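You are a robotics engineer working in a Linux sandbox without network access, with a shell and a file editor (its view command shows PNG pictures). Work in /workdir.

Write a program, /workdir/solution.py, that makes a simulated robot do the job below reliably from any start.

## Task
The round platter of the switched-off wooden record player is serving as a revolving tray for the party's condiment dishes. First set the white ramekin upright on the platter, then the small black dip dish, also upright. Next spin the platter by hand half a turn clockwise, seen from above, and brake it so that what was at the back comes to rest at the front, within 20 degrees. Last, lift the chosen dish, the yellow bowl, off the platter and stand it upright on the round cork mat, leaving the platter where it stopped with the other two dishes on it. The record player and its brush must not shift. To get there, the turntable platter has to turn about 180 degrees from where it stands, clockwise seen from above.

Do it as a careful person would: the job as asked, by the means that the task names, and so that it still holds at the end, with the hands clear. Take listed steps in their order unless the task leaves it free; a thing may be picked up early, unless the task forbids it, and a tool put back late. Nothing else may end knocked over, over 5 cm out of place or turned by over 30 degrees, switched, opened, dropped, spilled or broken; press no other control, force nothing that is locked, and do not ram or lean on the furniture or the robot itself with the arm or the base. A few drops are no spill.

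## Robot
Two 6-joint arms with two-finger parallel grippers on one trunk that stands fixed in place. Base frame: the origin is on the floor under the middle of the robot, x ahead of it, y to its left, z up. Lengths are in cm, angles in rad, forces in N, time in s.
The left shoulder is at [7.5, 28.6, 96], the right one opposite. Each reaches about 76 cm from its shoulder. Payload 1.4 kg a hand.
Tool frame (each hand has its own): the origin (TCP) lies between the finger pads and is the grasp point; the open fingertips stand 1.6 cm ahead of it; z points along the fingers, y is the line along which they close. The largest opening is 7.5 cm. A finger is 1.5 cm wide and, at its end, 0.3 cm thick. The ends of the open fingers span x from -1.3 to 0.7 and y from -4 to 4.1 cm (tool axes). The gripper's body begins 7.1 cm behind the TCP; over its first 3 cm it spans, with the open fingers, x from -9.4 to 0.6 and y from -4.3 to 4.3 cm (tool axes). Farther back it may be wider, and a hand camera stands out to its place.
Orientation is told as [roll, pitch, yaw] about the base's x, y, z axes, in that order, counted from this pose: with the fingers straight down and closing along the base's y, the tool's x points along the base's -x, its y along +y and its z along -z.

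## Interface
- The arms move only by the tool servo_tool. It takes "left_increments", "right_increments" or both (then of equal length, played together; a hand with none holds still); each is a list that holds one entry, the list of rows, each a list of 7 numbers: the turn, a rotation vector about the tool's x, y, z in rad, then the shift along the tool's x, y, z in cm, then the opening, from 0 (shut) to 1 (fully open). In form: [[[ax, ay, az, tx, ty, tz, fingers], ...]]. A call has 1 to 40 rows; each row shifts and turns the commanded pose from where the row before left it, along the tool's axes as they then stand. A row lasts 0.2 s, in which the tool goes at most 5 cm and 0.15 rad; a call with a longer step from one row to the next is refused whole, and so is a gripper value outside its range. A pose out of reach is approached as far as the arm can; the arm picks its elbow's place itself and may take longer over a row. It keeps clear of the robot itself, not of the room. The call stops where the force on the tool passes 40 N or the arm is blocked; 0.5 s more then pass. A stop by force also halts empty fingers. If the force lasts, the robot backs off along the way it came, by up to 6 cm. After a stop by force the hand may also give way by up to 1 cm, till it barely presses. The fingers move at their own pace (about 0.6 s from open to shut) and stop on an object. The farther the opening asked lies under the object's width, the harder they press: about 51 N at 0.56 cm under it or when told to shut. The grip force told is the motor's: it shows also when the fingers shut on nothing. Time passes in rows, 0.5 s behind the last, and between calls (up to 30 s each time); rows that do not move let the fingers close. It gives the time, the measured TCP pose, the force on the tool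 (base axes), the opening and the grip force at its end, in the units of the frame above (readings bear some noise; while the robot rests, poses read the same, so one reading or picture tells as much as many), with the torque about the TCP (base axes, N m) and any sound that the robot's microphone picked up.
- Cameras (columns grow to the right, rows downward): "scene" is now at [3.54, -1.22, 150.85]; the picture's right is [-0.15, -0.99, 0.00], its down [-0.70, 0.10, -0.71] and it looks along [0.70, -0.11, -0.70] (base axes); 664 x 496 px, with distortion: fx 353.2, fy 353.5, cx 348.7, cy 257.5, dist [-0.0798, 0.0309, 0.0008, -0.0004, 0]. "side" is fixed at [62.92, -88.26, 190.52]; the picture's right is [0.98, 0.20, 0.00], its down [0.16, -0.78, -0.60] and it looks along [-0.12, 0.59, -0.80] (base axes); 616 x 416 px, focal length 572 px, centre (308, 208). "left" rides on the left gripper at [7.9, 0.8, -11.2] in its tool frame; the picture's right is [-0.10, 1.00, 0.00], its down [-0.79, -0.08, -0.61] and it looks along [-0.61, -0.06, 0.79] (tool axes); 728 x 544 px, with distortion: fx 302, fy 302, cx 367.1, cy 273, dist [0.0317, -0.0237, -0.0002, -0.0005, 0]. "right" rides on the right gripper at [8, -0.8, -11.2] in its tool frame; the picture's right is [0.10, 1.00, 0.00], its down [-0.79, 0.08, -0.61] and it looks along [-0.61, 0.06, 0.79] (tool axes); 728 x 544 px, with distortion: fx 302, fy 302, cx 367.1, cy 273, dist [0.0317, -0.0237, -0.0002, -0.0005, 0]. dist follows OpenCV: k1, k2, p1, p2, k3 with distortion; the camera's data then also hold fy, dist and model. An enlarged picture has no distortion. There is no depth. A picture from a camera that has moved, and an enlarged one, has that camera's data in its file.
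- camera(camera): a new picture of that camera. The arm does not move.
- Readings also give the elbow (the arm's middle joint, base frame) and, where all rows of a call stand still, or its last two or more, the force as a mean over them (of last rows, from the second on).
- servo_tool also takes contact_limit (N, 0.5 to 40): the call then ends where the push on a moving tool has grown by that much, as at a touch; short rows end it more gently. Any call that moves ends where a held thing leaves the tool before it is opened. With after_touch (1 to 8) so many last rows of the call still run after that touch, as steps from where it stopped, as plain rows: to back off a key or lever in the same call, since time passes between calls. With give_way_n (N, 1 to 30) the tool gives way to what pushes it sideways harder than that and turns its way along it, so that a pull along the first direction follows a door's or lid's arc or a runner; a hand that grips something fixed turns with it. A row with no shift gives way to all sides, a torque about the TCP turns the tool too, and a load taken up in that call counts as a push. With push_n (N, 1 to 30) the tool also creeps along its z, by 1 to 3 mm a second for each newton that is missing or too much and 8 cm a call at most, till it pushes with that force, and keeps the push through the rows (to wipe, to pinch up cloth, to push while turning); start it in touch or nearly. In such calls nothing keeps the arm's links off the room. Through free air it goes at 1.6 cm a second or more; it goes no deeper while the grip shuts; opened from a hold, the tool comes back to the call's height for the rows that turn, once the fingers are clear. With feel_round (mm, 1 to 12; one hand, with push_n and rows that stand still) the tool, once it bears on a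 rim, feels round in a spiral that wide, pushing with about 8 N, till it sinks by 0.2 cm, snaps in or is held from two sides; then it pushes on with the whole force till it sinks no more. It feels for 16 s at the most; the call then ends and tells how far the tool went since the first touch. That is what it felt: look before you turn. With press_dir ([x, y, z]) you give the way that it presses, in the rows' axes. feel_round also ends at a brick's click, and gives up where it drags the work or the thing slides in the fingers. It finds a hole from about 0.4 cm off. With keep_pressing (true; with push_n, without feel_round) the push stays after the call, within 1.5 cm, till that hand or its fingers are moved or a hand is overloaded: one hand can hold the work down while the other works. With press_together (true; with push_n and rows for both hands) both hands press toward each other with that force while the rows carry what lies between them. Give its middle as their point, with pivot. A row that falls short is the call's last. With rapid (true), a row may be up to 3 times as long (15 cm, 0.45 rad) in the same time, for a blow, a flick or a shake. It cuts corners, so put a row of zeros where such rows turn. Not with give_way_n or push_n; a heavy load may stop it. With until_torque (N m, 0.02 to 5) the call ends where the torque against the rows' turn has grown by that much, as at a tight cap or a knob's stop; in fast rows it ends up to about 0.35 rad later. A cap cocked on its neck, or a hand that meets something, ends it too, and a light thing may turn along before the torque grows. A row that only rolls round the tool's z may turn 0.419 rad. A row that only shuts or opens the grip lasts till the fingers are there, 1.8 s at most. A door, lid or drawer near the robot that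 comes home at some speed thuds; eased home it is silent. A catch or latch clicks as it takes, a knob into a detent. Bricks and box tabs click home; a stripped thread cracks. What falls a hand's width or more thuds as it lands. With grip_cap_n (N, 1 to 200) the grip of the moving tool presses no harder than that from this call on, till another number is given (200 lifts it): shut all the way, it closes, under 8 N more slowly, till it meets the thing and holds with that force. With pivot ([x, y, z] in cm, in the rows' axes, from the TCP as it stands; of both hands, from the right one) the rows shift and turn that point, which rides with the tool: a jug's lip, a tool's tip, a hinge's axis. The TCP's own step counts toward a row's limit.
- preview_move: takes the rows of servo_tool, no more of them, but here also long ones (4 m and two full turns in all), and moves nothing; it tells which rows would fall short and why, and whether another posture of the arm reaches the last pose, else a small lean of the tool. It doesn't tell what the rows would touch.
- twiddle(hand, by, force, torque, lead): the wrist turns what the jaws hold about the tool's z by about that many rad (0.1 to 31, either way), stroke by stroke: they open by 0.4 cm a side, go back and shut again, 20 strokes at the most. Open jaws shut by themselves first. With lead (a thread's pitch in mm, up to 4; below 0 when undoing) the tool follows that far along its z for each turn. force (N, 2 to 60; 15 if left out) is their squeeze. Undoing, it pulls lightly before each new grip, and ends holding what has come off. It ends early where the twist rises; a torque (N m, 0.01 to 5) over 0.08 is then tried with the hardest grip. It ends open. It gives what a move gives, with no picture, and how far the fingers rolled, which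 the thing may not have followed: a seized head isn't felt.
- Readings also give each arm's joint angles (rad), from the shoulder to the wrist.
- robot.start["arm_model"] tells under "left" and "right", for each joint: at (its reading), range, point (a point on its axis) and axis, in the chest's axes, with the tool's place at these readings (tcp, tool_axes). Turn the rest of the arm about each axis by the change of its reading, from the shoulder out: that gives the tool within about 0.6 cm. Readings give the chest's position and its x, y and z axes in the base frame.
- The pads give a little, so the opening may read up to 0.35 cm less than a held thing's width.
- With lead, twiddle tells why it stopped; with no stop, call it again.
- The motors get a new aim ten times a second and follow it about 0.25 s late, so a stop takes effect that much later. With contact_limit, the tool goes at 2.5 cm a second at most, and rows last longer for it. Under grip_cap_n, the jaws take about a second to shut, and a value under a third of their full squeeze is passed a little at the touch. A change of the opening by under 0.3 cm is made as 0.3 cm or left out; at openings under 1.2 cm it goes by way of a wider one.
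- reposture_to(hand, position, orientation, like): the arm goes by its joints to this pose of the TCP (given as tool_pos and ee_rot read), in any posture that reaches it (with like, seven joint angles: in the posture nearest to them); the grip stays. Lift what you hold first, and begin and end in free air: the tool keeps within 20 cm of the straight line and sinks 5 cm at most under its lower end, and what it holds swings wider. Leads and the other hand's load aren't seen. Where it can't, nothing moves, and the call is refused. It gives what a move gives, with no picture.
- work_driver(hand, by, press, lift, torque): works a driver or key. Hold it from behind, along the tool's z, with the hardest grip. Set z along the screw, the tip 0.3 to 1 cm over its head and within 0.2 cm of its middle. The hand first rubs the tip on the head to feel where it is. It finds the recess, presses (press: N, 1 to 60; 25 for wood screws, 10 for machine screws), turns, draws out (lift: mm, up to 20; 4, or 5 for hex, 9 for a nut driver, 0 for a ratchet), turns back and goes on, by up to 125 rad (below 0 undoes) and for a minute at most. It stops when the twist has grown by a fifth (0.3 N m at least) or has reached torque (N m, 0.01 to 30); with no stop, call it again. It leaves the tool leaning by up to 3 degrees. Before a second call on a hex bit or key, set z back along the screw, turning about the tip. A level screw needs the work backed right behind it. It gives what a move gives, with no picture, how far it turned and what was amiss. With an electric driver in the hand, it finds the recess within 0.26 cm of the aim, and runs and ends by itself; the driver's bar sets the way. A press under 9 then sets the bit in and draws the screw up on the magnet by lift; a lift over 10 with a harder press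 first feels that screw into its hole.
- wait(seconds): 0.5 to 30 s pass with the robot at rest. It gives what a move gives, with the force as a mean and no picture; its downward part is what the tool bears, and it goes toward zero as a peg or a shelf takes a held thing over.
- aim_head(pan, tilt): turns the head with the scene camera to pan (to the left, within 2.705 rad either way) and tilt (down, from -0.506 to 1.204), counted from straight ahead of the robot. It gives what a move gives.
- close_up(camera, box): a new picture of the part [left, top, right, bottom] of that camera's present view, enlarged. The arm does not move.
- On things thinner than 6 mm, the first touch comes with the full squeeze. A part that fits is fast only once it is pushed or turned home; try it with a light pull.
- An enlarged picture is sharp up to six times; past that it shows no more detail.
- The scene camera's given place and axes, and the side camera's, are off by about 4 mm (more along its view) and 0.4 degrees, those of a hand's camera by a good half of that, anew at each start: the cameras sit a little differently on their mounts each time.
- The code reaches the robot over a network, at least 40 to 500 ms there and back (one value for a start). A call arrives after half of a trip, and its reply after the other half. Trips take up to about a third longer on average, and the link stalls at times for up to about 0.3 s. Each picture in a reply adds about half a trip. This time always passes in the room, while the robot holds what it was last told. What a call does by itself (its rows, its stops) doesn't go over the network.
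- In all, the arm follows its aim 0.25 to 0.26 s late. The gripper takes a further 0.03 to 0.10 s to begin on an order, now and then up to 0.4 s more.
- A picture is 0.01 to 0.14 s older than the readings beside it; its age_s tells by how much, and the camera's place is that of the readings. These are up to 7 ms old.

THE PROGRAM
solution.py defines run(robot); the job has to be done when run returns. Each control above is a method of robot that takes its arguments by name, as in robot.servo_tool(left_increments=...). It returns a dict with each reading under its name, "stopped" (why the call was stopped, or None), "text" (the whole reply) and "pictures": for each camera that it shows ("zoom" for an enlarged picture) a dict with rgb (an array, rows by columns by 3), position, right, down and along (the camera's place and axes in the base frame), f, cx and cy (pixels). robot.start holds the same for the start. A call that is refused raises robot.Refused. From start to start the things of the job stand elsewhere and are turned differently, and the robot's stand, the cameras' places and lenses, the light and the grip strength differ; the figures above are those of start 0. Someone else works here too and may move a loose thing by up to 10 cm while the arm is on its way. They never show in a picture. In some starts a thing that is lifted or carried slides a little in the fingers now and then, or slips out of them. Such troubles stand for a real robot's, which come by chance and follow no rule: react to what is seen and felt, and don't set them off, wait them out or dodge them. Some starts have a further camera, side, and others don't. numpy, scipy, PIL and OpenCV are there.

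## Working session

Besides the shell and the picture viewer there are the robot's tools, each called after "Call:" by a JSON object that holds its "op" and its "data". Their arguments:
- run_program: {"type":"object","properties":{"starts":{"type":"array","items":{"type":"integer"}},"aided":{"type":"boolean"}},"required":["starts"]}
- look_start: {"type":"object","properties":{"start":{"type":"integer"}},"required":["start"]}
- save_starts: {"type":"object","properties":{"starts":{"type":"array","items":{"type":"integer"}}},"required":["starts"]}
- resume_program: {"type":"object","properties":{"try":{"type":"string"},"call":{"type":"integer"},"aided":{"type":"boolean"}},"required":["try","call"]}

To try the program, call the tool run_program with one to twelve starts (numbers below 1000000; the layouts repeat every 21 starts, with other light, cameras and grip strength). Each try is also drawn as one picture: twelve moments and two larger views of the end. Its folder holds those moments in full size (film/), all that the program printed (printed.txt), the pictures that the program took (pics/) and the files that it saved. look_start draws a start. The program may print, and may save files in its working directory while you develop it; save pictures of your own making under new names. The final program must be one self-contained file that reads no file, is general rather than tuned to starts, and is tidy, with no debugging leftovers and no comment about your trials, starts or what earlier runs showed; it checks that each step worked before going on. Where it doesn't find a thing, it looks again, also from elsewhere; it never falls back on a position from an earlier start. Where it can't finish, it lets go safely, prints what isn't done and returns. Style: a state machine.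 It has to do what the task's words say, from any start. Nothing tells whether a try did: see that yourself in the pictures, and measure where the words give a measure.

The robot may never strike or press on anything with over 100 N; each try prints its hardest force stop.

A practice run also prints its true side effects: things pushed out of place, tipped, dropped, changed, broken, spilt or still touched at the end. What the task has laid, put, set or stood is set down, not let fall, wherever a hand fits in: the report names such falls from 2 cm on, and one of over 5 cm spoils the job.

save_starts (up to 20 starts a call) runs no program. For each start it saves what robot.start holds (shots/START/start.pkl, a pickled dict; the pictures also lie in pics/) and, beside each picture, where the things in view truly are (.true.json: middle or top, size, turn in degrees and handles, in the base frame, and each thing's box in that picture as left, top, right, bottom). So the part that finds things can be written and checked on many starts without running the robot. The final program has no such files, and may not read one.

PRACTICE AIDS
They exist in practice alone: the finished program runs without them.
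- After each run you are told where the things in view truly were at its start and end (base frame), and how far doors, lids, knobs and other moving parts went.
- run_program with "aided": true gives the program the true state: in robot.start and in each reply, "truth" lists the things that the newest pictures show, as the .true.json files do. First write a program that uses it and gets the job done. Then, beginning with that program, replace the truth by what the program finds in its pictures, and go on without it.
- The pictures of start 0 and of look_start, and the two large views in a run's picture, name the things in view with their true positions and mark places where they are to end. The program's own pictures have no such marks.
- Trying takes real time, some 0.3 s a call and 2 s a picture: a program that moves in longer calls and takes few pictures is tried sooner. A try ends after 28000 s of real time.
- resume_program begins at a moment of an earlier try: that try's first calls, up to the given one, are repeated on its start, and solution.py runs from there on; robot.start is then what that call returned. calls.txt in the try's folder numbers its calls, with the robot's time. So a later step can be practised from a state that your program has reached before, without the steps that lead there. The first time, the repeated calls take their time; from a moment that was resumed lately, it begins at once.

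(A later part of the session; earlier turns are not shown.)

```bash
cd /workdir && cat src/c_plan.py; cat dev/x4.py; cat dev/hook.py
```

```text
# ---------------------------------------------------------------- planning

SECOND_LEG = 4.0        # the price of setting a dish down on the way


@dataclass
class Pinch:
    """A hold on a dish's wall: the tool's pose in the dish's frame, at the rim's +x point."""
    position: np.ndarray
    axes: np.ndarray
    outward: np.ndarray     # the way along the wall out of the dish
    slant: float
    side: int

    def tool_pose(self, foot, angle):
        spin = about_z(angle)
        return foot + spin @ self.position, spin @ self.axes

    def bite(self, dish):
        """How far under the rim the fingers reach."""
        return dish.height - placed(FINGER_CORNERS, self.position, self.axes)[:, 2].min()


def make_pinch(dish, side, slant):
    """The fingers straddle the wall and are slanted along it, which lengthens the arm's reach."""
    down = -np.array([np.sin(dish.flare), 0.0, np.cos(dish.flare)])
    closing = side * np.array([np.cos(dish.flare), 0.0, -np.sin(dish.flare)])
    back = np.cross(closing, down)
    axes = np.c_[back, closing, down] @ turn([0.0, -slant, 0.0])
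    behind = dish.bite * np.tan(slant)
    ahead = 1.3 * np.cos(slant) + max(0.0, (dish.bite - 1.3 * np.sin(slant)) * np.tan(0.72 - slant))
    rim = np.array([dish.radius - dish.inset, 0.0, dish.height])
    tip = rim + dish.bite * down + back * (ahead - behind) / 2
    return Pinch(tip - axes @ FINGERTIP, axes, -down, slant, side)


def all_pinches(dish):
    return [make_pinch(dish, side, slant) for side in (-1, 1) for slant in np.radians([12, 22, 32, 40, 47, 53, 58, 63])]


@dataclass
class Leg:
    """One arm takes a dish and sets it down."""
    hand: str
    pinch: Pinch
    start: np.ndarray
    take_angle: float
    goal: np.ndarray
    put_angle: float

    def undone(self):
        return replace(self, goal=self.start, put_angle=self.take_angle)


def pinch_costs(scene, base, dish, pinch, feet):
    """For each place of the dish: the cost of the best way to hold it there, and its angle."""
    angles = np.radians(np.arange(0.0, 360.0, 7.5))
    position, axes = pinch.tool_pose(feet[:, None, :], angles)
    axes = np.broadcast_to(axes, position.shape + (3,))
    cost = (arm_strain(base, position, axes) + arm_strain(base, position + 3.0 * UP, axes)) / 2
    able = np.isfinite(cost)
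    if able.any():
        position, axes = position[able], axes[able]
        fingers = room_for(scene, finger_balls(dish.jaws), position, axes, table=False, platter=False, mat=False)
        body = room_for(scene, BODY_BALLS, position, axes)
        cost[able] += crowding(fingers, 0.2, 1.8) + crowding(body, 0.7, 3.0)
    return cost.min(1), angles[cost.argmin(1)]


def leg_table(scene, bases, dish, starts, goals):
    """The cheapest leg for each pair of a start and a goal, as costs and a function that gives the leg."""
    scene = scene.without(dish)
    options, tables = [], []
    for hand, base in bases.items():
        for pinch in all_pinches(dish):
            take_cost, take_angle = pinch_costs(scene, base, dish, pinch, starts)
            if not np.isfinite(take_cost).any():
                continue
            put_cost, put_angle = pinch_costs(scene, base, dish, pinch, goals)
            hidden_from_head = pinch.side * base[1] < 0
            tables.append(take_cost[:, None] + put_cost + ((pinch.slant - 0.45) / 0.5) ** 2 + 2.0 * hidden_from_head)
            options.append((hand, pinch, take_angle, put_angle))
    tables = np.array(tables + [np.full((len(starts), len(goals)), np.inf)])

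    def leg(start, goal):
        best = tables[:, start, goal].argmin()
        hand, pinch, take_angle, put_angle = options[best]
        return Leg(hand, pinch, starts[start], take_angle[start], goals[goal], put_angle[goal])

    return tables.min(0), leg


def free_spots(scene, dish, spots, price, least, plenty, **supports):
    """Those spots where the dish has room, with their prices."""
    room = room_for(scene.without(dish), dish_balls(dish), spots, np.eye(3), **supports)
    price = price + crowding(room, least, plenty)
    return spots[np.isfinite(price)], price[np.isfinite(price)]


def platter_spots(scene, dish):
    border, angle = (grid.ravel() for grid in np.meshgrid([1.0, 1.6, 2.4], np.radians(np.arange(0, 360, 8))))
    spots = scene.platter + (PLATTER_RADIUS - dish.radius - border)[:, None] * heading(angle)
    return free_spots(scene, dish, spots, (2.4 - border) ** 2 * 0.6, 1.0, 2.6, platter=False, table=False)


def mat_spots(scene, dish):
    offset, angle = (grid.ravel() for grid in np.meshgrid([0.0, 1.5, 3.0, 4.2], np.radians(np.arange(0, 360, 30))))
    spots = scene.mat + offset[:, None] * heading(angle)
    return free_spots(scene, dish, spots, (offset / 2.0) ** 2, 0.5, 2.0, mat=False, table=False)


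def table_spots(scene, dish):
    """Places beside the record player where one hand can leave a dish for the other."""
    inset, y = (grid.ravel() for grid in np.meshgrid([2.5, 3.5, 5.0, 7.0, 10.0], np.arange(-31.0, -50.0, -1.25)))
    spots = scene.from_player(np.c_[TOP_EDGE + dish.foot + inset, y, np.full(len(y), -PLATTER_HEIGHT)])
    return free_spots(scene, dish, spots, crowding(inset, 1.5, 5.0), 1.0, 2.5, table=False)


def goal_spots(scene, dish):
    return (mat_spots if dish == BOWL else platter_spots)(scene, dish)


def routes(scene, bases, dish, goals):
    """For each goal the cost of bringing the dish there, and a function that gives the first leg."""
    start = scene.dishes[dish][None]
    direct, direct_leg = leg_table(scene, bases, dish, start, goals)
    stops, stop_price = table_spots(scene, dish)
    if not len(stops):
        return direct[0], lambda goal: direct_leg(0, goal)
    first, first_leg = leg_table(scene, bases, dish, start, stops)
    second, _ = leg_table(scene, bases, dish, stops, goals)
    relayed = (first[0] + stop_price + SECOND_LEG)[:, None] + second

    def leg(goal):
        if direct[0, goal] <= relayed[:, goal].min():
            return direct_leg(0, goal)
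        return first_leg(0, relayed[:, goal].argmin())

    return np.minimum(direct[0], relayed.min(0)), leg


def plan_leg(scene, bases, dish):
    """The next leg of the dish's way to where the job wants it, or None."""
    goals, price = goal_spots(scene, dish)
    if not len(goals):
        return None
    cost, leg = routes(scene, bases, dish, goals)
    cost = cost + price
    if dish == RAMEKIN and DIP_DISH in scene.dishes:
        cost = cost + np.minimum(cost_for_dip_dish(scene.without(RAMEKIN), bases, goals), 50.0)
    return leg(cost.argmin()) if np.isfinite(cost.min()) else None


def cost_for_dip_dish(scene, bases, taken):
    """What it will cost to bring the dip dish, for each place that the ramekin may take."""
    goals, price = platter_spots(scene, DIP_DISH)
    cost, _ = routes(scene, bases, DIP_DISH, goals)
    between = goals[None] - taken[:, None]
    gap = flat_length(between) - RAMEKIN.radius - DIP_DISH.radius
    past_the_ramekin = between[..., 1] > 0
    return np.min(cost + price + crowding(gap, 1.4, 3.0) + 3.0 * past_the_ramekin, axis=1)


def redirect(scene, base, dish, leg):
    """The leg with a new goal, for a dish in the hand: where it belongs, else on the table, else where it was."""
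    for spots, price in (goal_spots(scene, dish), table_spots(scene, dish)):
        cost, angles = pinch_costs(scene, base, dish, leg.pinch, spots)
        if np.isfinite(cost).any():
            best = np.argmin(cost + price)
            return replace(leg, goal=spots[best], put_angle=angles[best])
    return leg.undone()


def arc_between(base, start, end, count=13):
    """Poses from start to end, swung round the arm's base."""
    share = np.linspace(0.0, 1.0, count)
    first, last = start[0] - base, end[0] - base
    sweep = wrap(bearing(last) - bearing(first))
    radius = flat_length(first) + share * (flat_length(last) - flat_length(first))
    height = first[2] + share * (last[2] - first[2])
    position = base + radius[:, None] * heading(bearing(first) + share * sweep) + height[:, None] * UP
    rest = turn_of(about_z(-sweep) @ end[1] @ start[1].T)
    return position, about_z(share * sweep) @ turn(share[:, None] * rest) @ start[1]


def raised_clear(scene, position, axes, balls, room):
    """The pose, raised till the balls have that much room, by 6 cm at most."""
    places = position + np.arange(0.0, 6.5, 0.5)[:, None] * UP
    return places[np.argmax(np.minimum(room_for(scene, balls, places, axes), room))], axes


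def plan_transit(scene, base, start, end, balls):
    """Poses that lead up from start, across with room to spare, and down to end; or None."""
    best_cost, best = np.inf, None
    for level in np.arange(min(start[0][2], end[0][2]), scene.platter[2] + 24.0, 1.5):
        for pull_in in (0.0, 2.5, 5.0, 9.0):
            corners = []
            for position, axes in (start, end):
                rise = max(level - position[2], 0.0)
                inward = min(pull_in, rise) * (flat_length(position - base) > 55.0)
                corners.append((position + rise * UP - inward * heading(bearing(position - base)), axes))
            parts = [arc_between(base, start, corners[0], 4), arc_between(base, *corners, 25),
                     arc_between(base, corners[1], end, 4)]
            position, axes = (np.concatenate(part) for part in zip(*parts))
            strain = arm_strain(base, position, axes)
            room = room_for(scene, balls, position, axes)
            from_ends = np.minimum(length(position - start[0]), length(position - end[0]))
            wanted = np.minimum(3.0, np.minimum(room[0] + 0.2 * length(position - start[0]),
                                                room[-1] + 0.2 * length(position - end[0])))
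            lack = np.max(wanted - room)
            if lack > 1.6 or not np.isfinite(strain[from_ends > 1.5]).all():
                continue
            cost = (8.0 * lack + 0.15 * length(np.diff(position, axis=0)).sum() + np.minimum(strain, 6.0).mean())
            if cost < best_cost:
                best_cost, best = cost, list(zip(position, axes))[1:]
    return best


def fingertip_pose(base, tip, slant, skew):
    """The tool pose that puts the corner of the shut fingers at tip, pointing away from the base."""
    axes = about_z(bearing(tip - base) + skew) @ turn([0.0, -slant, 0.0]) @ FINGERS_DOWN
    return tip - axes @ FINGERTIP, axes


@dataclass
class Stroke:
    """A fingertip on the platter takes it along an arc."""
    hand: str
    radius: float
    start: float
    sweep: float        # counter-clockwise
    slant: float
    skew: float

    def poses(self, scene, base):
        angles = self.start + np.linspace(0.0, self.sweep, 40)
        return list(zip(*fingertip_pose(base, scene.platter + self.radius * heading(angles), self.slant, self.skew)))


def plan_stroke(scene, bases, sweep):
    """The stroke that best trades the share of the sweep it does against narrow gaps and strain; or None."""
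    steps = int(np.ceil(abs(sweep) / 0.2))
    turned = np.linspace(0.0, sweep, steps + 1)
    scenes = [scene.turned(angle) for angle in turned]
    left_over = np.abs(sweep - turned)
    unfinished = np.where(left_over > 1e-6, 2.0 + 1.5 * np.maximum(left_over - 1.0, 0), 0.0)
    unfinished[np.abs(turned) < min(0.5, abs(sweep)) - 1e-6] = np.inf
    starts = np.radians(np.arange(0.0, 360.0, 6.0))
    best_cost, best = np.inf, None
    for (hand, base), radius, slant, skew in product(bases.items(), (7.5, 9.5, 11.5), (0.2, 0.45, 0.7), (-0.6, 0.0, 0.6)):
        cost = np.full((steps + 1, len(starts)), np.inf)
        alive = np.arange(len(starts))
        for step, angle in enumerate(turned):
            position, axes = fingertip_pose(base, scene.platter + radius * heading(starts[alive] + angle), slant, skew)
            cost[step, alive] = (
                arm_strain(base, position, axes)
                + crowding(room_for(scenes[step], finger_balls(0.0), position, axes, platter=False, plinth=False), 1.2, 3.0)
                + crowding(room_for(scenes[step], BODY_BALLS, position, axes), 1.5, 3.5))
            alive = alive[np.isfinite(cost[step, alive])]
            if not len(alive):
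                break
        cost = np.maximum.accumulate(cost) + unfinished[:, None] + ((radius - 11.0) / 3.0) ** 2 + abs(slant - 0.35)
        step, start = np.unravel_index(cost.argmin(), cost.shape)
        if cost[step, start] < best_cost:
            best_cost, best = cost[step, start], Stroke(hand, radius, starts[start], turned[step], slant, skew)
    return best




def run(robot):
    global all_pinches,RAMEKIN,DISHES
    np.set_printoptions(precision=1,suppress=True,linewidth=200,sign=' ')
    if 'arm_model' not in robot.start:
        robot.start['arm_model']={h:{'point':[[6,y,-4],[8,y,0]]} for h,y in (('left',30),('right',-30))}
    robot.start.setdefault('pictures',{})
    RAMEKIN=replace(RAMEKIN,bite=BITE,inset=INSET);DISHES=(BOWL,RAMEKIN,DIP_DISH)
    all_pinches=lambda d:[make_pinch(d,s,np.radians(SLANT)) for s in (-1,1)]
    job=Job(robot);job.find_player();P=[]
    for rep in range(REPS):
        job.survey()
        if RAMEKIN not in job.scene.dishes: break
        foot=job.scene.dishes[RAMEKIN][None]
        job.dish=RAMEKIN;job.leg=leg_table(job.scene,{HAND:job.bases[HAND]},RAMEKIN,foot,foot)[1](0,0)
        job.something_moved=lambda:False
        job.approach();job.grasp();arm=job.arm
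        if CAP: arm.reading=robot.servo_tool(**{HAND+'_increments':[[[0.0]*7]]},grip_cap_n=CAP)
        def show():
            c=robot.camera(camera=HAND);P.append(c['pictures'][HAND]['rgb']);r=arm.reading
            print(r['time_s'],'z %.1f'%arm.pose[0][2],arm.opening,r[HAND+'_finger_force'],[(x['centre'],x['tilt']) for x in c['truth'] if x['name']=='ramekin'])
        try:
            arm.lift_off(1.3);show()
            for k in range(4): arm.rise(3.0);show()
            job.set_down();job.let_go()
        except Trouble as t:
            print(t);show();arm.rise(4)
        job.withdraw()
    import pickle;pickle.dump(P,open('out.pkl','wb'))


# ======== development hook (not part of the final program)
import pickle as _pk, time as _tm, traceback as _tb
np.set_printoptions(precision=2,suppress=True,linewidth=200,sign=' ')
_RAW=[];_LOG=[];_FITS=[];_PICS=[];_T=[0]
def _log(*a): _LOG.append('%6.1f '%_T[0]+' '.join(str(x) for x in a))
_print=print
def print(*a): _log('PRINT',*a);_print(*a)
_fit=fit_shape
def fit_shape(edges,shape,position,spread,lean=0.,swivel=0.,axes=np.eye(3)):
    r=_fit(edges,shape,position,spread,lean,swivel,axes);pic=edges.picture
    k=[i for i,p in enumerate(_PICS) if p is pic]
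    if not k: _PICS.append(pic);k=[len(_PICS)-1]
    who='<'.join(f.name for f in _tb.extract_stack()[::-1][1:6] if not f.name.startswith(('_','<','run')))
    _FITS.append(dict(pic=k[0],who=who,t=_T[0],support=r.support,fit=posed(shape,r.position,r.axes)(pic['position']),guess=posed(shape,position,axes)(pic['position']),args=(position,spread,lean,swivel,axes),position=r.position,axes=r.axes))
    if 'search' not in who and 'find_player' not in who: _log('   fit#%d'%(len(_FITS)-1),who,'sup %.2f'%r.support,'d',r.position-position,'rot',np.degrees(turn_of(r.axes@axes.T)))
    return r
def _wrap(cls,name,after):
    f=getattr(cls,name)
    def _g(self,*a,**k):
        try: r=f(self,*a,**k)
        except Trouble:
            if name=='send': after(self,'STOP',*a,**k)
            raise
        after(self,r,*a,**k);return r
    setattr(cls,name,_g)
def _sent(s,r,moves,**k):
    _T[0]=s.reading['time_s']
    _RAW.append(dict(hand=s.hand,moves=np.array(moves),stack=[f.name for f in _tb.extract_stack() if not f.name.startswith(('_','<','run'))],reading={k:v for k,v in s.reading.items() if k!='pictures'},opts=k))
    extra=[l for l in s.reading['text'].split('\n') if not l.startswith(('time_s','left','right','chest','head'))]
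    _log('      ',s.hand[0],'rows',len(moves),s.pose[0],'Fz',s.reading[s.hand+'_wrist_force'][2],'open',s.opening,s.reading[s.hand+'_finger_force'],extra or '')
_wrap(Arm,'send',_sent)
def _fol(s,r,path,*a,**k): _LOG[-1]+=' err %s %.1f'%(s.pose[0]-path[-1][0],np.degrees(length(turn_of(s.pose[1].T@path[-1][1]))))
_wrap(Arm,'move',_fol)
def _bear(s,r,load,*a): _LOG[-1]+=' bear %.2f rose %.2f load %.2f'%(load,r,s.load)
_wrap(Arm,'bear',_bear)
_wrap(Job,'held_well',lambda s,r,e:_log('   HOLD',r,'bite %.2f'%s.hold.bite(s.dish)))
_CAL=[]
def _cal(s,r,*a,**k):
    _log('   CAL',s.hand,r,'shift',s.shift,'twist',np.degrees(turn_of(s.twist)));_CAL.append((s.hand,r,s.reading[s.hand+'_joint angles'],s.read_pose,s.shift,s.twist,len(_FITS)-1))
_wrap(Arm,'calibrate',_cal)
_SC=[]
def _sv(s,r):
    _SC.append(dict(t=_T[0],platter=s.scene.platter,yaw=s.scene.yaw,mat=s.scene.mat,dishes={d.name:v for d,v in s.scene.dishes.items()},npic=len(_PICS)))
    _log('SCENE',s.scene.platter,'yaw %.1f'%np.degrees(s.scene.yaw),'mat',s.scene.mat,*['%s %s %.0f;'%(d.name.split()[-1],v,np.degrees(lean_of(s.scene.leans[d]))) for d,v in s.scene.dishes.items()],'angle %.1f'%np.degrees(s.platter_angle))
_wrap(Job,'survey',_sv)
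for _s in State:
    if hasattr(Job,_s.name.lower()): _wrap(Job,_s.name.lower(),lambda s,r:_log('->',r.name))
_pl=plan_leg
def plan_leg(scene,bases,dish,*a,**k):
    l=_pl(scene,bases,dish,*a,**k)
    if l: _log('LEG',dish.name,l.hand,'cost 0 side %d slant %.0f take %.0f put %.0f'%(l.pinch.side,np.degrees(l.pinch.slant),np.degrees(l.take_angle),np.degrees(l.put_angle)),l.goal)
    return l
_ps=plan_stroke
def plan_stroke(*a):
    l=_ps(*a)
    if l: _log('STROKE',l.hand,l.radius,np.degrees([l.start,l.sweep,l.slant,l.skew]))
    return l
_run=run
def run(robot):
    try: _run(robot)
    except Exception:
        _log(_tb.format_exc());raise
    finally:
        open('log.txt','w').write('\n'.join(_LOG)+'\n')
        _pk.dump(dict(fits=_FITS,pics=_PICS,cal=_CAL,scenes=_SC,raw=_RAW,start={k:v for k,v in robot.start.items() if k!='pictures'}),open('out.pkl','wb'))
```

```bash
cd /workdir && cat src/b_see.py; ls runs | tail -20; cat dev/lib.py | head -50
```

```text
# ---------------------------------------------------------------- seeing

SEEN, SURE = 0.45, 0.7      # shares of an outline that must lie on edges
UPRIGHT = 0.14              # rad by which a standing dish may seem to lean


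def project(picture, points):
    axes = np.array([picture["right"], picture["down"], picture["along"]], np.float32)
    x, y, z = np.moveaxis((points - picture["position"]).astype(np.float32) @ axes.T, -1, 0)
    z = np.maximum(z, 0.5)
    x, y = x / z, y / z
    if picture.get("dist") is not None:
        k1, k2, p1, p2, k3 = map(float, picture["dist"])
        r2 = np.minimum(x * x + y * y, 2.6)
        radial = 1 + r2 * (k1 + r2 * (k2 + r2 * k3))
        x, y = (x * radial + 2 * p1 * x * y + p2 * (r2 + 2 * x * x),
                y * radial + 2 * p2 * x * y + p1 * (r2 + 2 * y * y))
    return np.stack([picture["f"] * x + picture["cx"], picture.get("fy", picture["f"]) * y + picture["cy"]], -1)


def in_picture(picture, points, border=0):
    seen = project(picture, points)
    ahead = (points - picture["position"]) @ picture["along"] > 2.0
    return ahead & np.all((seen > -border) & (seen < np.add(picture["rgb"].shape[1::-1], border)), -1)


def colours_at(picture, points):
    image = cv2.blur(picture["rgb"], (3, 3))
    column, row = np.moveaxis(np.rint(project(picture, points)).astype(int), -1, 0)
    return image[np.clip(row, 0, image.shape[0] - 1), np.clip(column, 0, image.shape[1] - 1)].astype(float)


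class Edges:
    """A picture's edges: for each direction, how far each pixel is from an edge that runs that way."""

    DIRECTIONS = 12
    CONTRASTS = (0.010, 0.030)

    def __init__(self, picture):
        self.picture = picture
        image = np.log(cv2.GaussianBlur(picture["rgb"].astype(np.float32), (0, 0), 1.1) + 25.0)
        red, green, blue = np.moveaxis(image, -1, 0)
        tints = cv2.GaussianBlur(np.dstack([2.0 * (red - green), 0.8 * (green - blue)]), (0, 0), 1.0)
        channels = np.dstack([(red + green + blue) / 3, tints])
        dx, dy = (cv2.Sobel(channels, -1, *order, scale=1 / 8) for order in ((1, 0), (0, 1)))
        along, skew = np.sum(dx * dx - dy * dy, -1), np.sum(2 * dx * dy, -1)
        contrast, normal = np.sqrt(np.hypot(along, skew)), np.arctan2(skew, along) / 2
        row, column = np.indices(contrast.shape, dtype=np.float32)
        crest = np.ones(contrast.shape, bool)
        for side in (-1, 1):
            crest &= contrast >= cv2.remap(contrast, column + side * np.cos(normal), row + side * np.sin(normal),
                                           cv2.INTER_LINEAR)
        grain = 2.2 * np.percentile(contrast, 40)
        maps = []
        for direction in range(self.DIRECTIONS):
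            runs = crest & (np.cos(2 * (normal - direction * np.pi / self.DIRECTIONS)) < -np.cos(0.56))
            maps.append(np.dstack([
                cv2.distanceTransform((~(runs & (contrast > max(least, grain)))).astype(np.uint8), cv2.DIST_L2, 3)
                for least in self.CONTRASTS]))
        self.distances = np.minimum(maps, 99.0)

    def gaps(self, outline, moved):
        """Pixel distances from the moved outline points to faint and to strong edges; nan off the picture."""
        points, tangents = outline
        step = project(self.picture, points + 0.1 * tangents) - project(self.picture, points)
        direction = np.rint(bearing(step) * self.DIRECTIONS / np.pi).astype(int) % self.DIRECTIONS
        column, row = np.moveaxis(np.rint(project(self.picture, moved)).astype(int), -1, 0)
        height, width = self.distances.shape[1:3]
        inside = (column >= 0) & (column < width) & (row >= 0) & (row < height)
        return np.where(inside[..., None], self.distances[direction, row * inside, column * inside], np.nan)

    def match(self, outline, moved, tolerance):
        """From 0 to 1, how well each moved copy of the outline lies on edges."""
        closeness = np.maximum(1 - self.gaps(outline, moved) / tolerance, 0)
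        return np.nan_to_num(closeness, nan=0.3).mean((-1, -2))


# An outline is a pair of arrays: points, and the tangents there.

def circle(radius, height, count):
    spokes = heading(np.arange(count) * 2 * np.pi / count)
    return radius * spokes + height * UP, np.cross(UP, spokes)


def polyline(corners, count, seen=None):
    """An outline through the corners, evenly spread in space or by where they are seen."""
    corners = np.asarray(corners, float)
    places = np.r_[0.0, np.cumsum(length(np.diff(corners if seen is None else seen, axis=0)))]
    along = np.interp((np.arange(count) + 0.5) / count * places[-1], places, np.arange(len(places)))
    index = along.astype(int)
    steps = corners[index + 1] - corners[index]
    return corners[index] + (along - index)[:, None] * steps, unit(steps)


def joined(*outlines):
    return tuple(np.concatenate(part) for part in zip(*outlines))


def near_side(outline, eye):
    points, tangents = outline
    facing = dot(np.cross(tangents, UP), unit(eye - points)) > 0.2
    return points[facing], tangents[facing]


def posed(shape, position, axes=np.eye(3)):
    """A shape gives its outline for a place of the eye, both in its own frame; this sets it into another."""
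    def outline(eye):
        points, tangents = shape((eye - position) @ axes)
        return position + points @ axes.T, tangents @ axes.T
    return outline


def dish_shape(dish):
    surface = np.concatenate([circle(radius, height, 72)[0] for radius, height in dish.profile])

    def outline(eye):
        rays = (surface - eye) @ levelling(unit(-eye)).T
        seen = (rays[:, :2] / rays[:, 2:]).astype(np.float32)
        hull = cv2.convexHull(seen, returnPoints=False).ravel()
        hull = np.r_[hull, hull[0]]
        silhouette = polyline(surface[hull], 70, seen[hull])
        if unit(eye - dish.height * UP)[2] < 0.12:
            return silhouette
        return joined(silhouette, circle(dish.radius - dish.wall, dish.height, 40),
                      near_side(circle(dish.radius, dish.height, 40), eye))
    return outline


def platter_shape(eye):
    return joined(circle(PLATTER_RADIUS - 0.25, 0.0, 60), circle(PLATTER_RADIUS, -0.2, 60))


def mat_shape(eye):
    return joined(circle(MAT_RADIUS, 0.0, 80), near_side(circle(MAT_RADIUS, -MAT_HEIGHT, 60), eye))


def plinth_shape(eye):
    x0, x1, y0, y1, top = np.array(PLINTH) + [0.15, -0.15, 0.15, -0.15, -0.15]
    return polyline([(x0, y0, top), (x1, y0, top), (x1, y1, top), (x0, y1, top), (x0, y0, top)], 120)


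def landmarks(scene, picture):
    """The shape of those round things of the scene that a hand's picture should show."""
    shapes = [posed(platter_shape, scene.platter), posed(lambda eye: polyline([0.2 * UP, 0.9 * UP], 6), scene.platter)]
    shapes += [posed(dish_shape(dish), foot) for dish, foot in scene.dishes.items()]
    if scene.mat is not None:
        shapes.append(posed(mat_shape, scene.mat))

    def outline(eye):
        points, tangents = joined(*(shape(eye) for shape in shapes))
        rays = points[:, None] + np.linspace(0.05, 0.9, 18)[:, None] * (eye - points)[:, None]
        shown = (scene.distance(rays).min(1) > -0.3) & in_picture(picture, points, 60) & (length(points - eye) < 45.0)
        return points[shown], tangents[shown]
    return outline


@dataclass
class Sighting:
    position: np.ndarray
    axes: np.ndarray
    support: float      # the share of the outline in the picture that lies on edges


def fit_shape(edges, shape, position, spread, lean=0.0, swivel=0.0, axes=np.eye(3)):
    """Find a shape near an expected pose.

    spread (a number, or one for each of x, y, z), lean and swivel tell how far off that may be.
    Random poses are scored against the edges, and the best are varied ever more finely.
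    """
    picture, chance = edges.picture, np.random.default_rng(0)
    scale = np.r_[np.broadcast_to(spread, 3), lean, lean, swivel]

    def pose_of(guess):
        return position + guess[:3] * scale[:3], axes @ turn(guess[3:] * scale[3:])

    def linearised(guess):
        centre, frame = pose_of(guess)
        outline = posed(shape, centre, frame)(picture["position"])
        motions = np.array([*(np.broadcast_to(way, outline[0].shape) for way in np.eye(3)),
                            *(np.cross(hinge, outline[0] - centre) for hinge in axes.T)])
        return outline, (motions * scale[:, None, None]).astype(np.float32)

    best = np.zeros(6)
    (points, tangents), motions = linearised(best)
    in_view = in_picture(picture, points)
    if in_view.sum() < 35:
        return Sighting(position, axes, 0.0)
    seen = project(picture, points)
    normals = unit(project(picture, points + 0.1 * tangents) - seen) @ [[0, 1], [-1, 0]]
    effect = dot(project(picture, points + 0.1 * motions) - seen, normals)[:, in_view] / 0.1
    effect = effect @ effect.T / in_view.sum()
    guesses = chance.normal(size=(9000, 6)) * (scale > 0)
    for tolerance in [*np.geomspace(np.clip(np.sqrt(np.trace(effect)) / 3, 6.0, 18.0), 1.8, 7), 1.8]:
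        outline, motions = linearised(best)
        moved = outline[0] + np.tensordot((guesses - best).astype(np.float32), motions, 1)
        score = edges.match(outline, moved, tolerance) - 0.004 * dot(guesses, guesses)
        parents = guesses[np.argsort(-score)[:int(7 * tolerance)]]
        best = parents[0]
        stride = np.linalg.cholesky(np.linalg.inv(effect / (0.3 * tolerance) ** 2 + 4 * np.eye(6)))
        noise = chance.normal(size=(1800, 6)) * chance.uniform(0.2, 1.3, (1800, 1)) @ stride.T * (scale > 0)
        guesses = np.vstack([parents, parents[chance.integers(len(parents), size=len(noise))] + noise])
    outline, _ = linearised(best)
    gaps = edges.gaps(outline, outline[0])[:, 0]
    return Sighting(*pose_of(best), np.sum(gaps < 1.6) / max(np.isfinite(gaps).sum(), 0.6 * len(gaps), 35))


def on_level(eye, point, height):
    """Where the ray from the eye through the point meets that height."""
    return eye + (point - eye) * (height - eye[2]) / (point[2] - eye[2])


def level_grid(xs, ys, height):
    x, y = np.meshgrid(xs, ys, indexing="ij")
    return np.dstack([x, y, np.full(x.shape, height)])


def peaks(places, score, count, apart):
    found = []
    for _ in range(count):
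        found.append(places[score.argmax()])
        score = np.where(flat_length(places - found[-1]) < apart, -np.inf, score)
    return found


def platter_candidates(picture):
    """Places where a dark grey disc of the platter's size lies in a ring of brown wood."""
    radius = flat_length(level_grid(np.arange(-18, 19), np.arange(-18, 19), 0.0))
    disc, ring = 1.0 * (radius < PLATTER_RADIUS - 0.5), 1.0 * (np.abs(radius - PLATTER_RADIUS - 2.0) < 1.3)
    places, scores = [], []
    for height in np.arange(62.0, 106.0, 2.0):
        grid = level_grid(np.arange(20.0, 115.0), np.arange(-85.0, 85.0), height)
        red, _, blue = np.moveaxis(np.log(colours_at(picture, grid) + 10.0), -1, 0)
        inside, around, light = (cv2.filter2D(image, -1, mask / mask.sum())
                                 for image, mask in ((red - blue, disc), (red - blue, ring), (red, disc)))
        places.append(grid.reshape(-1, 3))
        scores.append((around - inside - np.maximum(light - np.median(red), 0)).ravel())
    return peaks(np.concatenate(places), np.concatenate(scores), 3, 15.0)


def coloured_like(picture, dish, feet):
    """Whether the dish's inside would have its colour if it stood there."""
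    tops = feet[..., None, :] + dish.height * UP
    inside, around = (np.median(colours_at(picture, tops + circle(radius, 0.0, 9)[0]), -2) + 5.0
                      for radius in (0.65 * dish.radius, dish.radius + 2.0))
    usual = np.median(picture["rgb"][::8, ::8], (0, 1)) + 5.0
    if dish.pale:
        return (inside[..., 2] > 1.25 * usual[2]) & (inside[..., 1] > 0.85 * around[..., 1])
    return (inside[..., 0] < 1.25 * around[..., 0]) & (inside[..., 0] < 1.1 * usual[0])


def search(edges, shape, rim, places, plausible, last_seen):
    """Sightings of a round thing, the likeliest first: where it was, then where its rim alone fits best."""
    if last_seen is not None and flat_length(places - last_seen).min() < 1.0:
        yield fit_shape(edges, shape, last_seen, 0.5, 0.03)
    places = places[in_picture(edges.picture, places)]
    places = places[plausible(places)]
    if len(places):
        score = edges.match((places.mean(0) + rim[0], rim[1]), places[:, None] + rim[0], 4.0)
        for (spread, lean), place in product(((0.7, 0.04), (1.2, 0.17)), peaks(places, score, 3, 2.0)):
            yield fit_shape(edges, shape, place, spread, lean)


def best_of(sightings, least):
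    """The first sure sighting, else the best with at least that support, else None."""
    best = None
    for sighting in sightings:
        if sighting.support > SURE:
            return sighting
        if sighting.support > (best.support + 0.05 if best else least):
            best = sighting
    return best


class Eyes:
    """Finds the things with the head's camera, and with the side camera where that fails."""

    def __init__(self, robot):
        self.robot = robot
        self.views, self.head = {}, None

    def aim(self, pan, tilt):
        if self.head != (pan, tilt):
            self.robot.aim_head(pan=float(pan), tilt=float(tilt))
            self.head = pan, tilt
            self.views.pop("scene", None)

    def view(self, camera):
        if camera not in self.views:
            self.views[camera] = self.robot.camera(camera=camera)["pictures"][camera]
        return self.views[camera]

    def close_up(self, camera, points):
        """The edges in an enlarged picture that takes in the points; None if they are out of view."""
        view = self.view(camera)
        seen = np.clip(project(view, points), 0, view["rgb"].shape[1::-1])
        low, high = np.floor(seen.min(0)), np.ceil(seen.max(0))
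        if np.min(high - low) < 16:
            return None
        return Edges(self.robot.close_up(camera=camera, box=[int(v) for v in (*low, *high)])["pictures"]["zoom"])

    def find_player(self, camera):
        for place in platter_candidates(self.view(camera)):
            edges = self.close_up(camera, place + circle(30.0, 0.0, 16)[0])
            if edges is None:
                continue
            eye = edges.picture["position"]
            platter = max((fit_shape(edges, platter_shape, on_level(eye, place, place[2] + rise), 1.5)
                           for rise in (-3.0, 0.0, 3.0)), key=lambda sighting: sighting.support)
            if platter.support > SEEN:
                plinth = fit_shape(edges, plinth_shape, platter.position, 0.15, swivel=0.3)
                return Scene(platter.position, bearing(plinth.axes[:, 0]))
        return None

    def regions(self, camera, scene):
        """Close-ups of the table beside the record player and of the player, each with the places in it."""
        for xs, ys, height in (((-19, 22), (-72, -28), -PLATTER_HEIGHT), ((-16, 14), (-24, 14), 0.0)):
            places = scene.from_player(level_grid(np.arange(*xs, 0.35), np.arange(*ys, 0.35), height).reshape(-1, 3))
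            frame = scene.from_player(level_grid(np.add(xs, (-3, 8)), np.add(ys, (-4, 4)), height).reshape(-1, 3))
            yield self.close_up(camera, frame), places

    def find_things(self, camera, known, dishes, least):
        """The scene with the mat and those of the dishes that this camera shows."""
        scene = Scene(known.platter, known.yaw)
        table, player = self.regions(camera, known)
        if table[0] is None or player[0] is None:
            return scene
        eye = table[0].picture["position"]
        mat = best_of(search(table[0], mat_shape, circle(MAT_RADIUS, 0.0, 60), table[1] + MAT_HEIGHT * UP,
                             lambda places: np.ones(len(places), bool), known.mat), SEEN)
        if mat:
            scene.mat = on_level(eye, mat.position, scene.table + MAT_HEIGHT)
        for dish in dishes:
            regions = (player, table) if known.on_platter(dish) or dish == BOWL else (table, player)
            found = best_of(self.sightings(dish, regions, scene.dishes, known.dishes.get(dish)), least)
            if found:
                upright = lean_of(found.axes[:, 2]) < UPRIGHT
                scene.dishes[dish] = self.footing(scene, eye, found.position) if upright else found.position
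                scene.leans[dish] = UP if upright else found.axes[:, 2]
        return scene

    @staticmethod
    def sightings(dish, regions, others, last_seen):
        for edges, places in regions:
            def plausible(feet):
                apart = [flat_length(feet - foot) > other.radius for other, foot in others.items()]
                return np.all([coloured_like(edges.picture, dish, feet), *apart], axis=0)
            rim = circle(dish.radius - 0.1, dish.height, 40)
            for sighting in search(edges, dish_shape(dish), rim, places, plausible, last_seen):
                if plausible(sighting.position):
                    yield sighting

    @staticmethod
    def footing(scene, eye, foot):
        """Distance is what a camera tells least well: slide the foot along its ray onto a surface."""
        for height in (scene.platter[2], scene.platter[2] + PLINTH[4], scene.table + MAT_HEIGHT, scene.table):
            place = on_level(eye, foot, height)
            if abs(scene.level_at(place) - height) < 0.01 and abs(foot[2] - height) < 3.5:
                return place
        return foot


007_start1
007_start4
008_start4
009_start0
009_start1
009_start2
009_start3
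009_start5
009_start6
010_start10
010_start7
010_start8
010_start9
011_start9
012_start7
012_start9
013_start9
014_start9
015_start9
016_start9
import pickle,sys,time,glob,json,os
exec(''.join(open('/workdir/src/'+f).read() for f in sorted(os.listdir('/workdir/src')) if f.endswith('.py')))
np.set_printoptions(precision=2,suppress=True,linewidth=200,sign=' ')
D={'ramekin':RAMEKIN,'dip dish':DIP_DISH,'olive bowl':BOWL}
def tfoot(T,n): return np.array([*T[n]['centre'][:2],T[n]['centre'][2]-D[n].height/2])
def draw(pic,outlines,size=(440,330),crop=True,text=''):
    im=pic['rgb'][...,::-1].copy();U=[project(pic,o[0]) for o in outlines]
    x0,y0,s=0,0,size[0]/im.shape[1]
    if crop:
        u=np.clip(np.vstack(U[:1]),0,im.shape[1::-1]);lo,hi=u.min(0),u.max(0);w=max(hi[0]-lo[0],(hi[1]-lo[1])*4/3,10)*1.3;s=size[0]/w;x0=(lo[0]+hi[0])/2-w/2;y0=(lo[1]+hi[1])/2-w*3/8
    im=cv2.warpAffine(im,np.array([[s,0,-x0*s],[0,s,-y0*s]],float),size)
    for u,c in zip(U,[(0,0,255),(0,255,0),(255,0,0),(255,0,255),(0,255,255)]):
        for x,y in u:
            if abs(x)<1e4 and abs(y)<1e4: cv2.circle(im,(int((x-x0)*s*8),int((y-y0)*s*8)),9,c,-1,cv2.LINE_AA,3)
    cv2.putText(im,text,(3,13),0,.42,(0,0,0),3);cv2.putText(im,text,(3,13),0,.42,(0,255,255),1)
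    return im
def grid(ims,cols=4,out='/tmp/s.png'):
    ims=list(ims)
    while len(ims)%cols: ims.append(0*ims[0])
    cv2.imwrite(out,np.vstack([np.hstack(ims[i:i+cols]) for i in range(0,len(ims),cols)]))
```

```bash
cd /workdir && sed -n 1,200p runs/013_start9/log.txt | cut -c1-260 | head -70; cat runs/014_start9/printed.txt | cut -c1-250| head -40; cat runs/015_start9/printed.txt | cut -c1-250 | head -40
```

```text
   4.0        l rows 17 [ 25.15  45.93  98.97] Fz -1.8 open 7.5 0.0  err [ 0.01 -0.19 -0.04] 0.3
   7.8        r rows 16 [ 25.02 -46.    98.93] Fz -3.2 open 7.5 0.1  err [-0.12  0.1  -0.08] 0.4
   7.8 -> SURVEY
   7.8 SCENE [ 63.27  19.8   81.36] yaw 0.1 mat [ 71.97 -23.2   74.76] bowl [ 70.65  17.29  81.36] 0; ramekin [ 51.06 -12.99  73.56] 0; dish [ 50.01 -25.95  73.56] 0; angle 0.0
   7.8 -> CHOOSE
   7.8 LEG white ramekin left cost 0 side -1 slant 40 take 210 put 255 [ 58.58  25.81  81.36]
   7.8 -> APPROACH
  23.9        l rows 31 [ 46.48 -12.91  84.47] Fz 0.0 open 3.22 0.0  err [-0.4   0.55 -0.41] 0.9
  23.9    fit#30 calibrate<approach sup 0.88 d [ 0.58  0.25 -0.57] rot [ 2.87  1.16  0.  ]
  23.9    CAL left True shift [-0.6  -0.22  0.57] twist [-2.87 -1.16  0.  ]
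  31.6        l rows 8 [ 48.03 -15.16  80.89] Fz 1.1 open 3.22 0.1  err [ 0.29 -0.35  0.23] 0.8
  33.0        l rows 4 [ 47.81 -14.87  80.83] Fz -1.1 open 3.22 0.1  err [ 0.07 -0.06  0.17] 0.1
  33.0    fit#31 calibrate<approach sup 0.80 d [-0.02 -0.07  0.07] rot [ 0.04 -0.84 -0.04]
  33.0    CAL left True shift [-0.57 -0.15  0.49] twist [-2.91 -0.32  0.02]
  33.0 -> GRASP
  36.4        l rows 11 [ 48.08 -14.55  76.98] Fz 1.9 open 3.22 0.0  err [ 0.14  0.15  0.01] 0.3
  37.6        l rows 2 [ 48.17 -14.49  76.98] Fz 1.7 open 0.69 53.1 
  37.6 -> LIFT
  39.0        l rows 4 [ 48.27 -14.75  77.19] Fz -3.4 open 0.69 53.5  bear 2.50 rose 0.21 load 2.21
  40.0        l rows 2 [ 48.71 -15.23  78.  ] Fz -3.0 open 0.69 53.4  bear 2.91 rose 0.81 load 1.81
  41.8        l rows 6 [ 47.69 -14.68  79.57] Fz -4.4 open 0.69 53.3  err [-0.25  0.02 -0.2 ] 0.5
  41.8    fit#32 best_of<held_well<lift sup 0.60 d [ 0.12 -0.38 -0.02] rot [ 1.25  1.37  0.07]
  41.8    fit#33 best_of<held_well<lift sup 0.61 d [ 0.12 -0.39  0.96] rot [ 1.46  1.3   0.06]
  41.8    fit#34 best_of<held_well<lift sup 0.64 d [ 0.16 -0.43  1.94] rot [ 1.5   1.48  0.07]
  41.8    fit#35 best_of<held_well<lift sup 0.60 d [ 0.15 -0.42  0.95] rot [ 1.32  1.32  0.06]
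  41.8    HOLD True bite 2.39
  41.8 -> CARRY
  46.2        l rows 31 [ 45.62 -12.18  93.07] Fz 0.4 open 0.0 38.1 ['heard: thud', 'stopped in row 9 (left hand): the held thing left the tool; the commanded pose is now the measured one']
  46.2 PRINT CARRY: stopped in row 9 (left hand): the held thing left the tool; the commanded pose is now the measured one
  47.0        l rows 1 [ 45.62 -12.17  93.07] Fz 0.1 open 0.0 38.3 
  48.4        l rows 4 [ 45.97 -12.51  93.76] Fz -1.7 open 0.0 37.8  bear 1.20 rose 0.69 load 0.24
  49.4        l rows 2 [ 46.22 -12.63  94.3 ] Fz -2.6 open 0.0 38.3  bear 0.94 rose 0.54 load 0.21
  50.8        l rows 4 [ 46.11 -12.61  94.86] Fz -2.9 open 0.0 38.0  err [-0.11  0.02 -0.44] 0.1
  50.8 -> WITHDRAW
  57.6        l rows 31 [ 25.35  46.07  99.28] Fz -0.5 open 0.0 38.5  err [ 0.2  -0.05  0.27] 0.4
  57.6 -> SURVEY
  57.6 SCENE [ 63.27  19.8   81.36] yaw 0.1 mat [ 71.97 -23.21  74.76] bowl [ 70.64  17.23  81.36] 0; dish [ 49.98 -25.91  73.56] 0; angle -0.4
  57.6 -> CHOOSE
  57.6 PRINT CHOOSE: the white ramekin is not to be seen standing anywhere
  57.6 -> SURVEY
  57.6 SCENE [ 63.27  19.8   81.36] yaw 0.1 mat [ 71.96 -23.19  74.76] bowl [ 70.65  17.29  81.36] 0; dish [ 50.   -25.92  73.56] 0; angle -0.0
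  57.6 -> CHOOSE
  57.6 PRINT CHOOSE: the white ramekin is not to be seen standing anywhere
  57.6 -> SURVEY
  57.6 SCENE [ 63.27  19.8   81.36] yaw 0.1 mat [ 71.93 -23.19  74.76] bowl [ 70.65  17.23  81.36] 0; dish [ 50.03 -25.99  73.56] 0; angle -0.5
  57.6 -> CHOOSE
  57.6 PRINT CHOOSE: the white ramekin is not to be seen standing anywhere
  57.6 -> SURVEY
  57.6 SCENE [ 63.27  19.8   81.36] yaw 0.1 mat [ 72.11 -23.16  74.76] bowl [ 70.67  17.27  81.36] 0; dish [ 50.07 -25.89  73.56] 0; angle -0.1
  57.6 -> CHOOSE
  57.6 PRINT CHOOSE: the white ramekin is not to be seen standing anywhere
  57.6 -> SURVEY
  57.6 SCENE [ 63.27  19.8   81.36] yaw 0.1 mat [ 71.96 -23.21  74.76] bowl [ 70.67  17.25  81.36] 0; dish [ 50.01 -25.92  73.56] 0; angle -0.2
  57.6 -> CHOOSE
  57.6 PRINT CHOOSE: the white ramekin is not to be seen standing anywhere
  57.6 -> SURVEY
  57.6 SCENE [ 63.27  19.8   81.36] yaw 0.1 mat [ 71.96 -23.21  74.76] bowl [ 70.63  17.26  81.36] 0; dish [ 50.   -25.91  73.56] 0; angle -0.3
  57.6 -> CHOOSE
  57.6 PRINT CHOOSE: the white ramekin is not to be seen standing anywhere
  57.6 -> SURVEY
  57.6 SCENE [ 63.27  19.8   81.36] yaw 0.1 mat [ 71.93 -23.19  74.76] bowl [ 70.69  17.29  81.36] 0; dish [ 49.98 -25.97  73.56] 0; angle 0.1
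  57.6 -> CHOOSE
  57.6 PRINT CHOOSE: the white ramekin is not to be seen standing anywhere
  57.6 -> SURVEY
  57.6 SCENE [ 63.27  19.8   81.36] yaw 0.1 mat [ 71.96 -23.22  74.76] bowl [ 70.65  17.27  81.36] 0; dish [ 50.04 -25.93  73.56] 0; angle -0.1
  57.6 -> CHOOSE
  57.6 PRINT CHOOSE: the white ramekin is not to be seen standing anywhere
  57.6 -> SURVEY
  57.6 SCENE [ 63.27  19.8   81.36] yaw 0.1 mat [ 71.96 -23.21  74.76] bowl [ 70.65  17.23  81.36] 0; dish [ 50.   -25.94  73.56] 0; angle -0.5
  57.6 -> CHOOSE
42.7 [48.3, -14.54, 79.08] 0.69 52.9 None [([50.6, -13.5, 78.6], 1)]
44.2 [47.75, -13.83, 82.5] 0.69 53.6 None [([50.0, -12.9, 82.1], 1)]
45.1 [47.23, -13.27, 84.64] 1.04 2.6 None [([49.2, -12.4, 83.3], 13)]
46.4 [47.43, -13.45, 85.95] 0.0 37.6 stopped in row 1 (left hand): the held thing left the tool; the commanded pose is now the measured one [([41.0, -95.4, 6.6], 99)]
47.3 [47.04, -12.97, 87.21] 0.0 38.1 None [([43.5, -105.8, 3.8], 88)]
48.6 [46.04, -11.35, 93.23] 0.0 38.4 None [([43.2, -106.5, 3.8], 92)]
42.7 [48.27, -14.47, 79.07] 0.72 17.5 None [([50.5, -13.5, 78.6], 1)]
44.2 [47.7, -13.83, 82.46] 0.72 17.9 None [([50.0, -12.9, 82.0], 1)]
46.5 [47.37, -13.29, 84.96] 0.0 0.2 stopped in row 1 (left hand): the held thing left the tool; the commanded pose is now the measured one [([-861.6, 7560.7, -6001.2], 125)]
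47.5 [47.35, -13.3, 85.39] 0.0 0.1 stopped in row 1 (left hand): the held thing left the tool; the commanded pose is now the measured one [([-861.6, 7560.7, -6001.2], 125)]
48.4 [46.89, -12.81, 85.94] 0.0 0.0 None [([-861.6, 7560.7, -6001.2], 125)]
49.8 [45.94, -11.17, 92.01] 0.0 0.0 None [([-861.6, 7560.7, -6001.2], 125)]
```

```bash
cd /workdir && cat runs/016_start9/printed.txt | cut -c1-250; cat runs/012_start7/printed.txt | cut -c1-250 | head -40; cat runs/011_start9/printed.txt | cut -c1-250 | head -20; cat runs/013_start9/calls.txt | cut -c1-200 | head -40
```

```text
the right hand does not come up
34.2 z 77.3 0.88 53.4 [([51.1, -13.5, 77.0], 2)]
Traceback (most recent call last):
  File "solution.py", line 1465, in run
    try: _run(robot)
         ~~~~^^^^^^^
  File "solution.py", line 1403, in run
    Job(robot).run()
    ~~~~~~~~~~~~~~^^
  File "solution.py", line 1131, in run
    state = getattr(self, state.name.lower())()
  File "solution.py", line 1425, in _g
    try: r=f(self,*a,**k)
           ~^^^^^^^^^^^^^
  File "solution.py", line 1149, in find_player
    arm.move([arm.rest_pose])
    ~~~~~~~~^^^^^^^^^^^^^^^^^
  File "solution.py", line 1425, in _g
    try: r=f(self,*a,**k)
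           ~^^^^^^^^^^^^^
  File "solution.py", line 1008, in move
    self.drive(np.vstack([angles[0], angles]), np.vstack([leads, leads[-1]]), np.full(len(leads) + 1, self.load))
    ~~~~~~~~~~^^^^^^^^^^^^^^^^^^^^^^^^^^^^^^^^^^^^^^^^^^^^^^^^^^^^^^^^^^^^^^^^^^^^^^^^^^^^^^^^^^^^^^^^^^^^^^^^^^^
  File "solution.py", line 992, in drive
    self.send(moves[first:first + MOST_ROWS])
    ~~~~~~~~~^^^^^^^^^^^^^^^^^^^^^^^^^^^^^^^^
  File "solution.py", line 1429, in _g
    after(self,r,*a,**k);return r
    ~~~~~^^^^^^^^^^^^^^^
  File "solution.py", line 1435, in _sent
    _log('      ',s.hand[0],'rows',len(moves),s.pose[0],'Fz',s.force[2],'open',s.opening,s.reading[s.hand+'_finger_force'],extra or '')
                                                             ^^^^^^^
AttributeError: 'Arm' object has no attribute 'force'
1 4.0 s servo_tool
2 7.8 s servo_tool
3 9.0 s aim_head
4 9.1 s camera
5 9.4 s close_up
6 12.4 s aim_head
7 12.4 s camera
8 12.6 s close_up
9 12.8 s close_up
10 23.9 s servo_tool
11 24.0 s close_up
12 24.3 s close_up
13 29.0 s camera
14 31.6 s servo_tool
15 33.0 s servo_tool
16 33.1 s camera
17 36.4 s servo_tool
18 37.6 s servo_tool
19 39.0 s servo_tool
20 40.0 s servo_tool
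21 41.8 s servo_tool
22 41.8 s camera
23 46.2 s servo_tool
24 47.0 s servo_tool
25 48.4 s servo_tool
26 49.4 s servo_tool
27 50.8 s servo_tool
28 57.6 s servo_tool
29 57.7 s close_up
30 58.0 s close_up
31 62.3 s aim_head
32 62.4 s camera
33 62.5 s close_up
34 62.8 s close_up
35 68.7 s aim_head
36 68.7 s camera
37 68.9 s close_up
38 69.2 s close_up
39 73.3 s camera
40 73.4 s close_up
```

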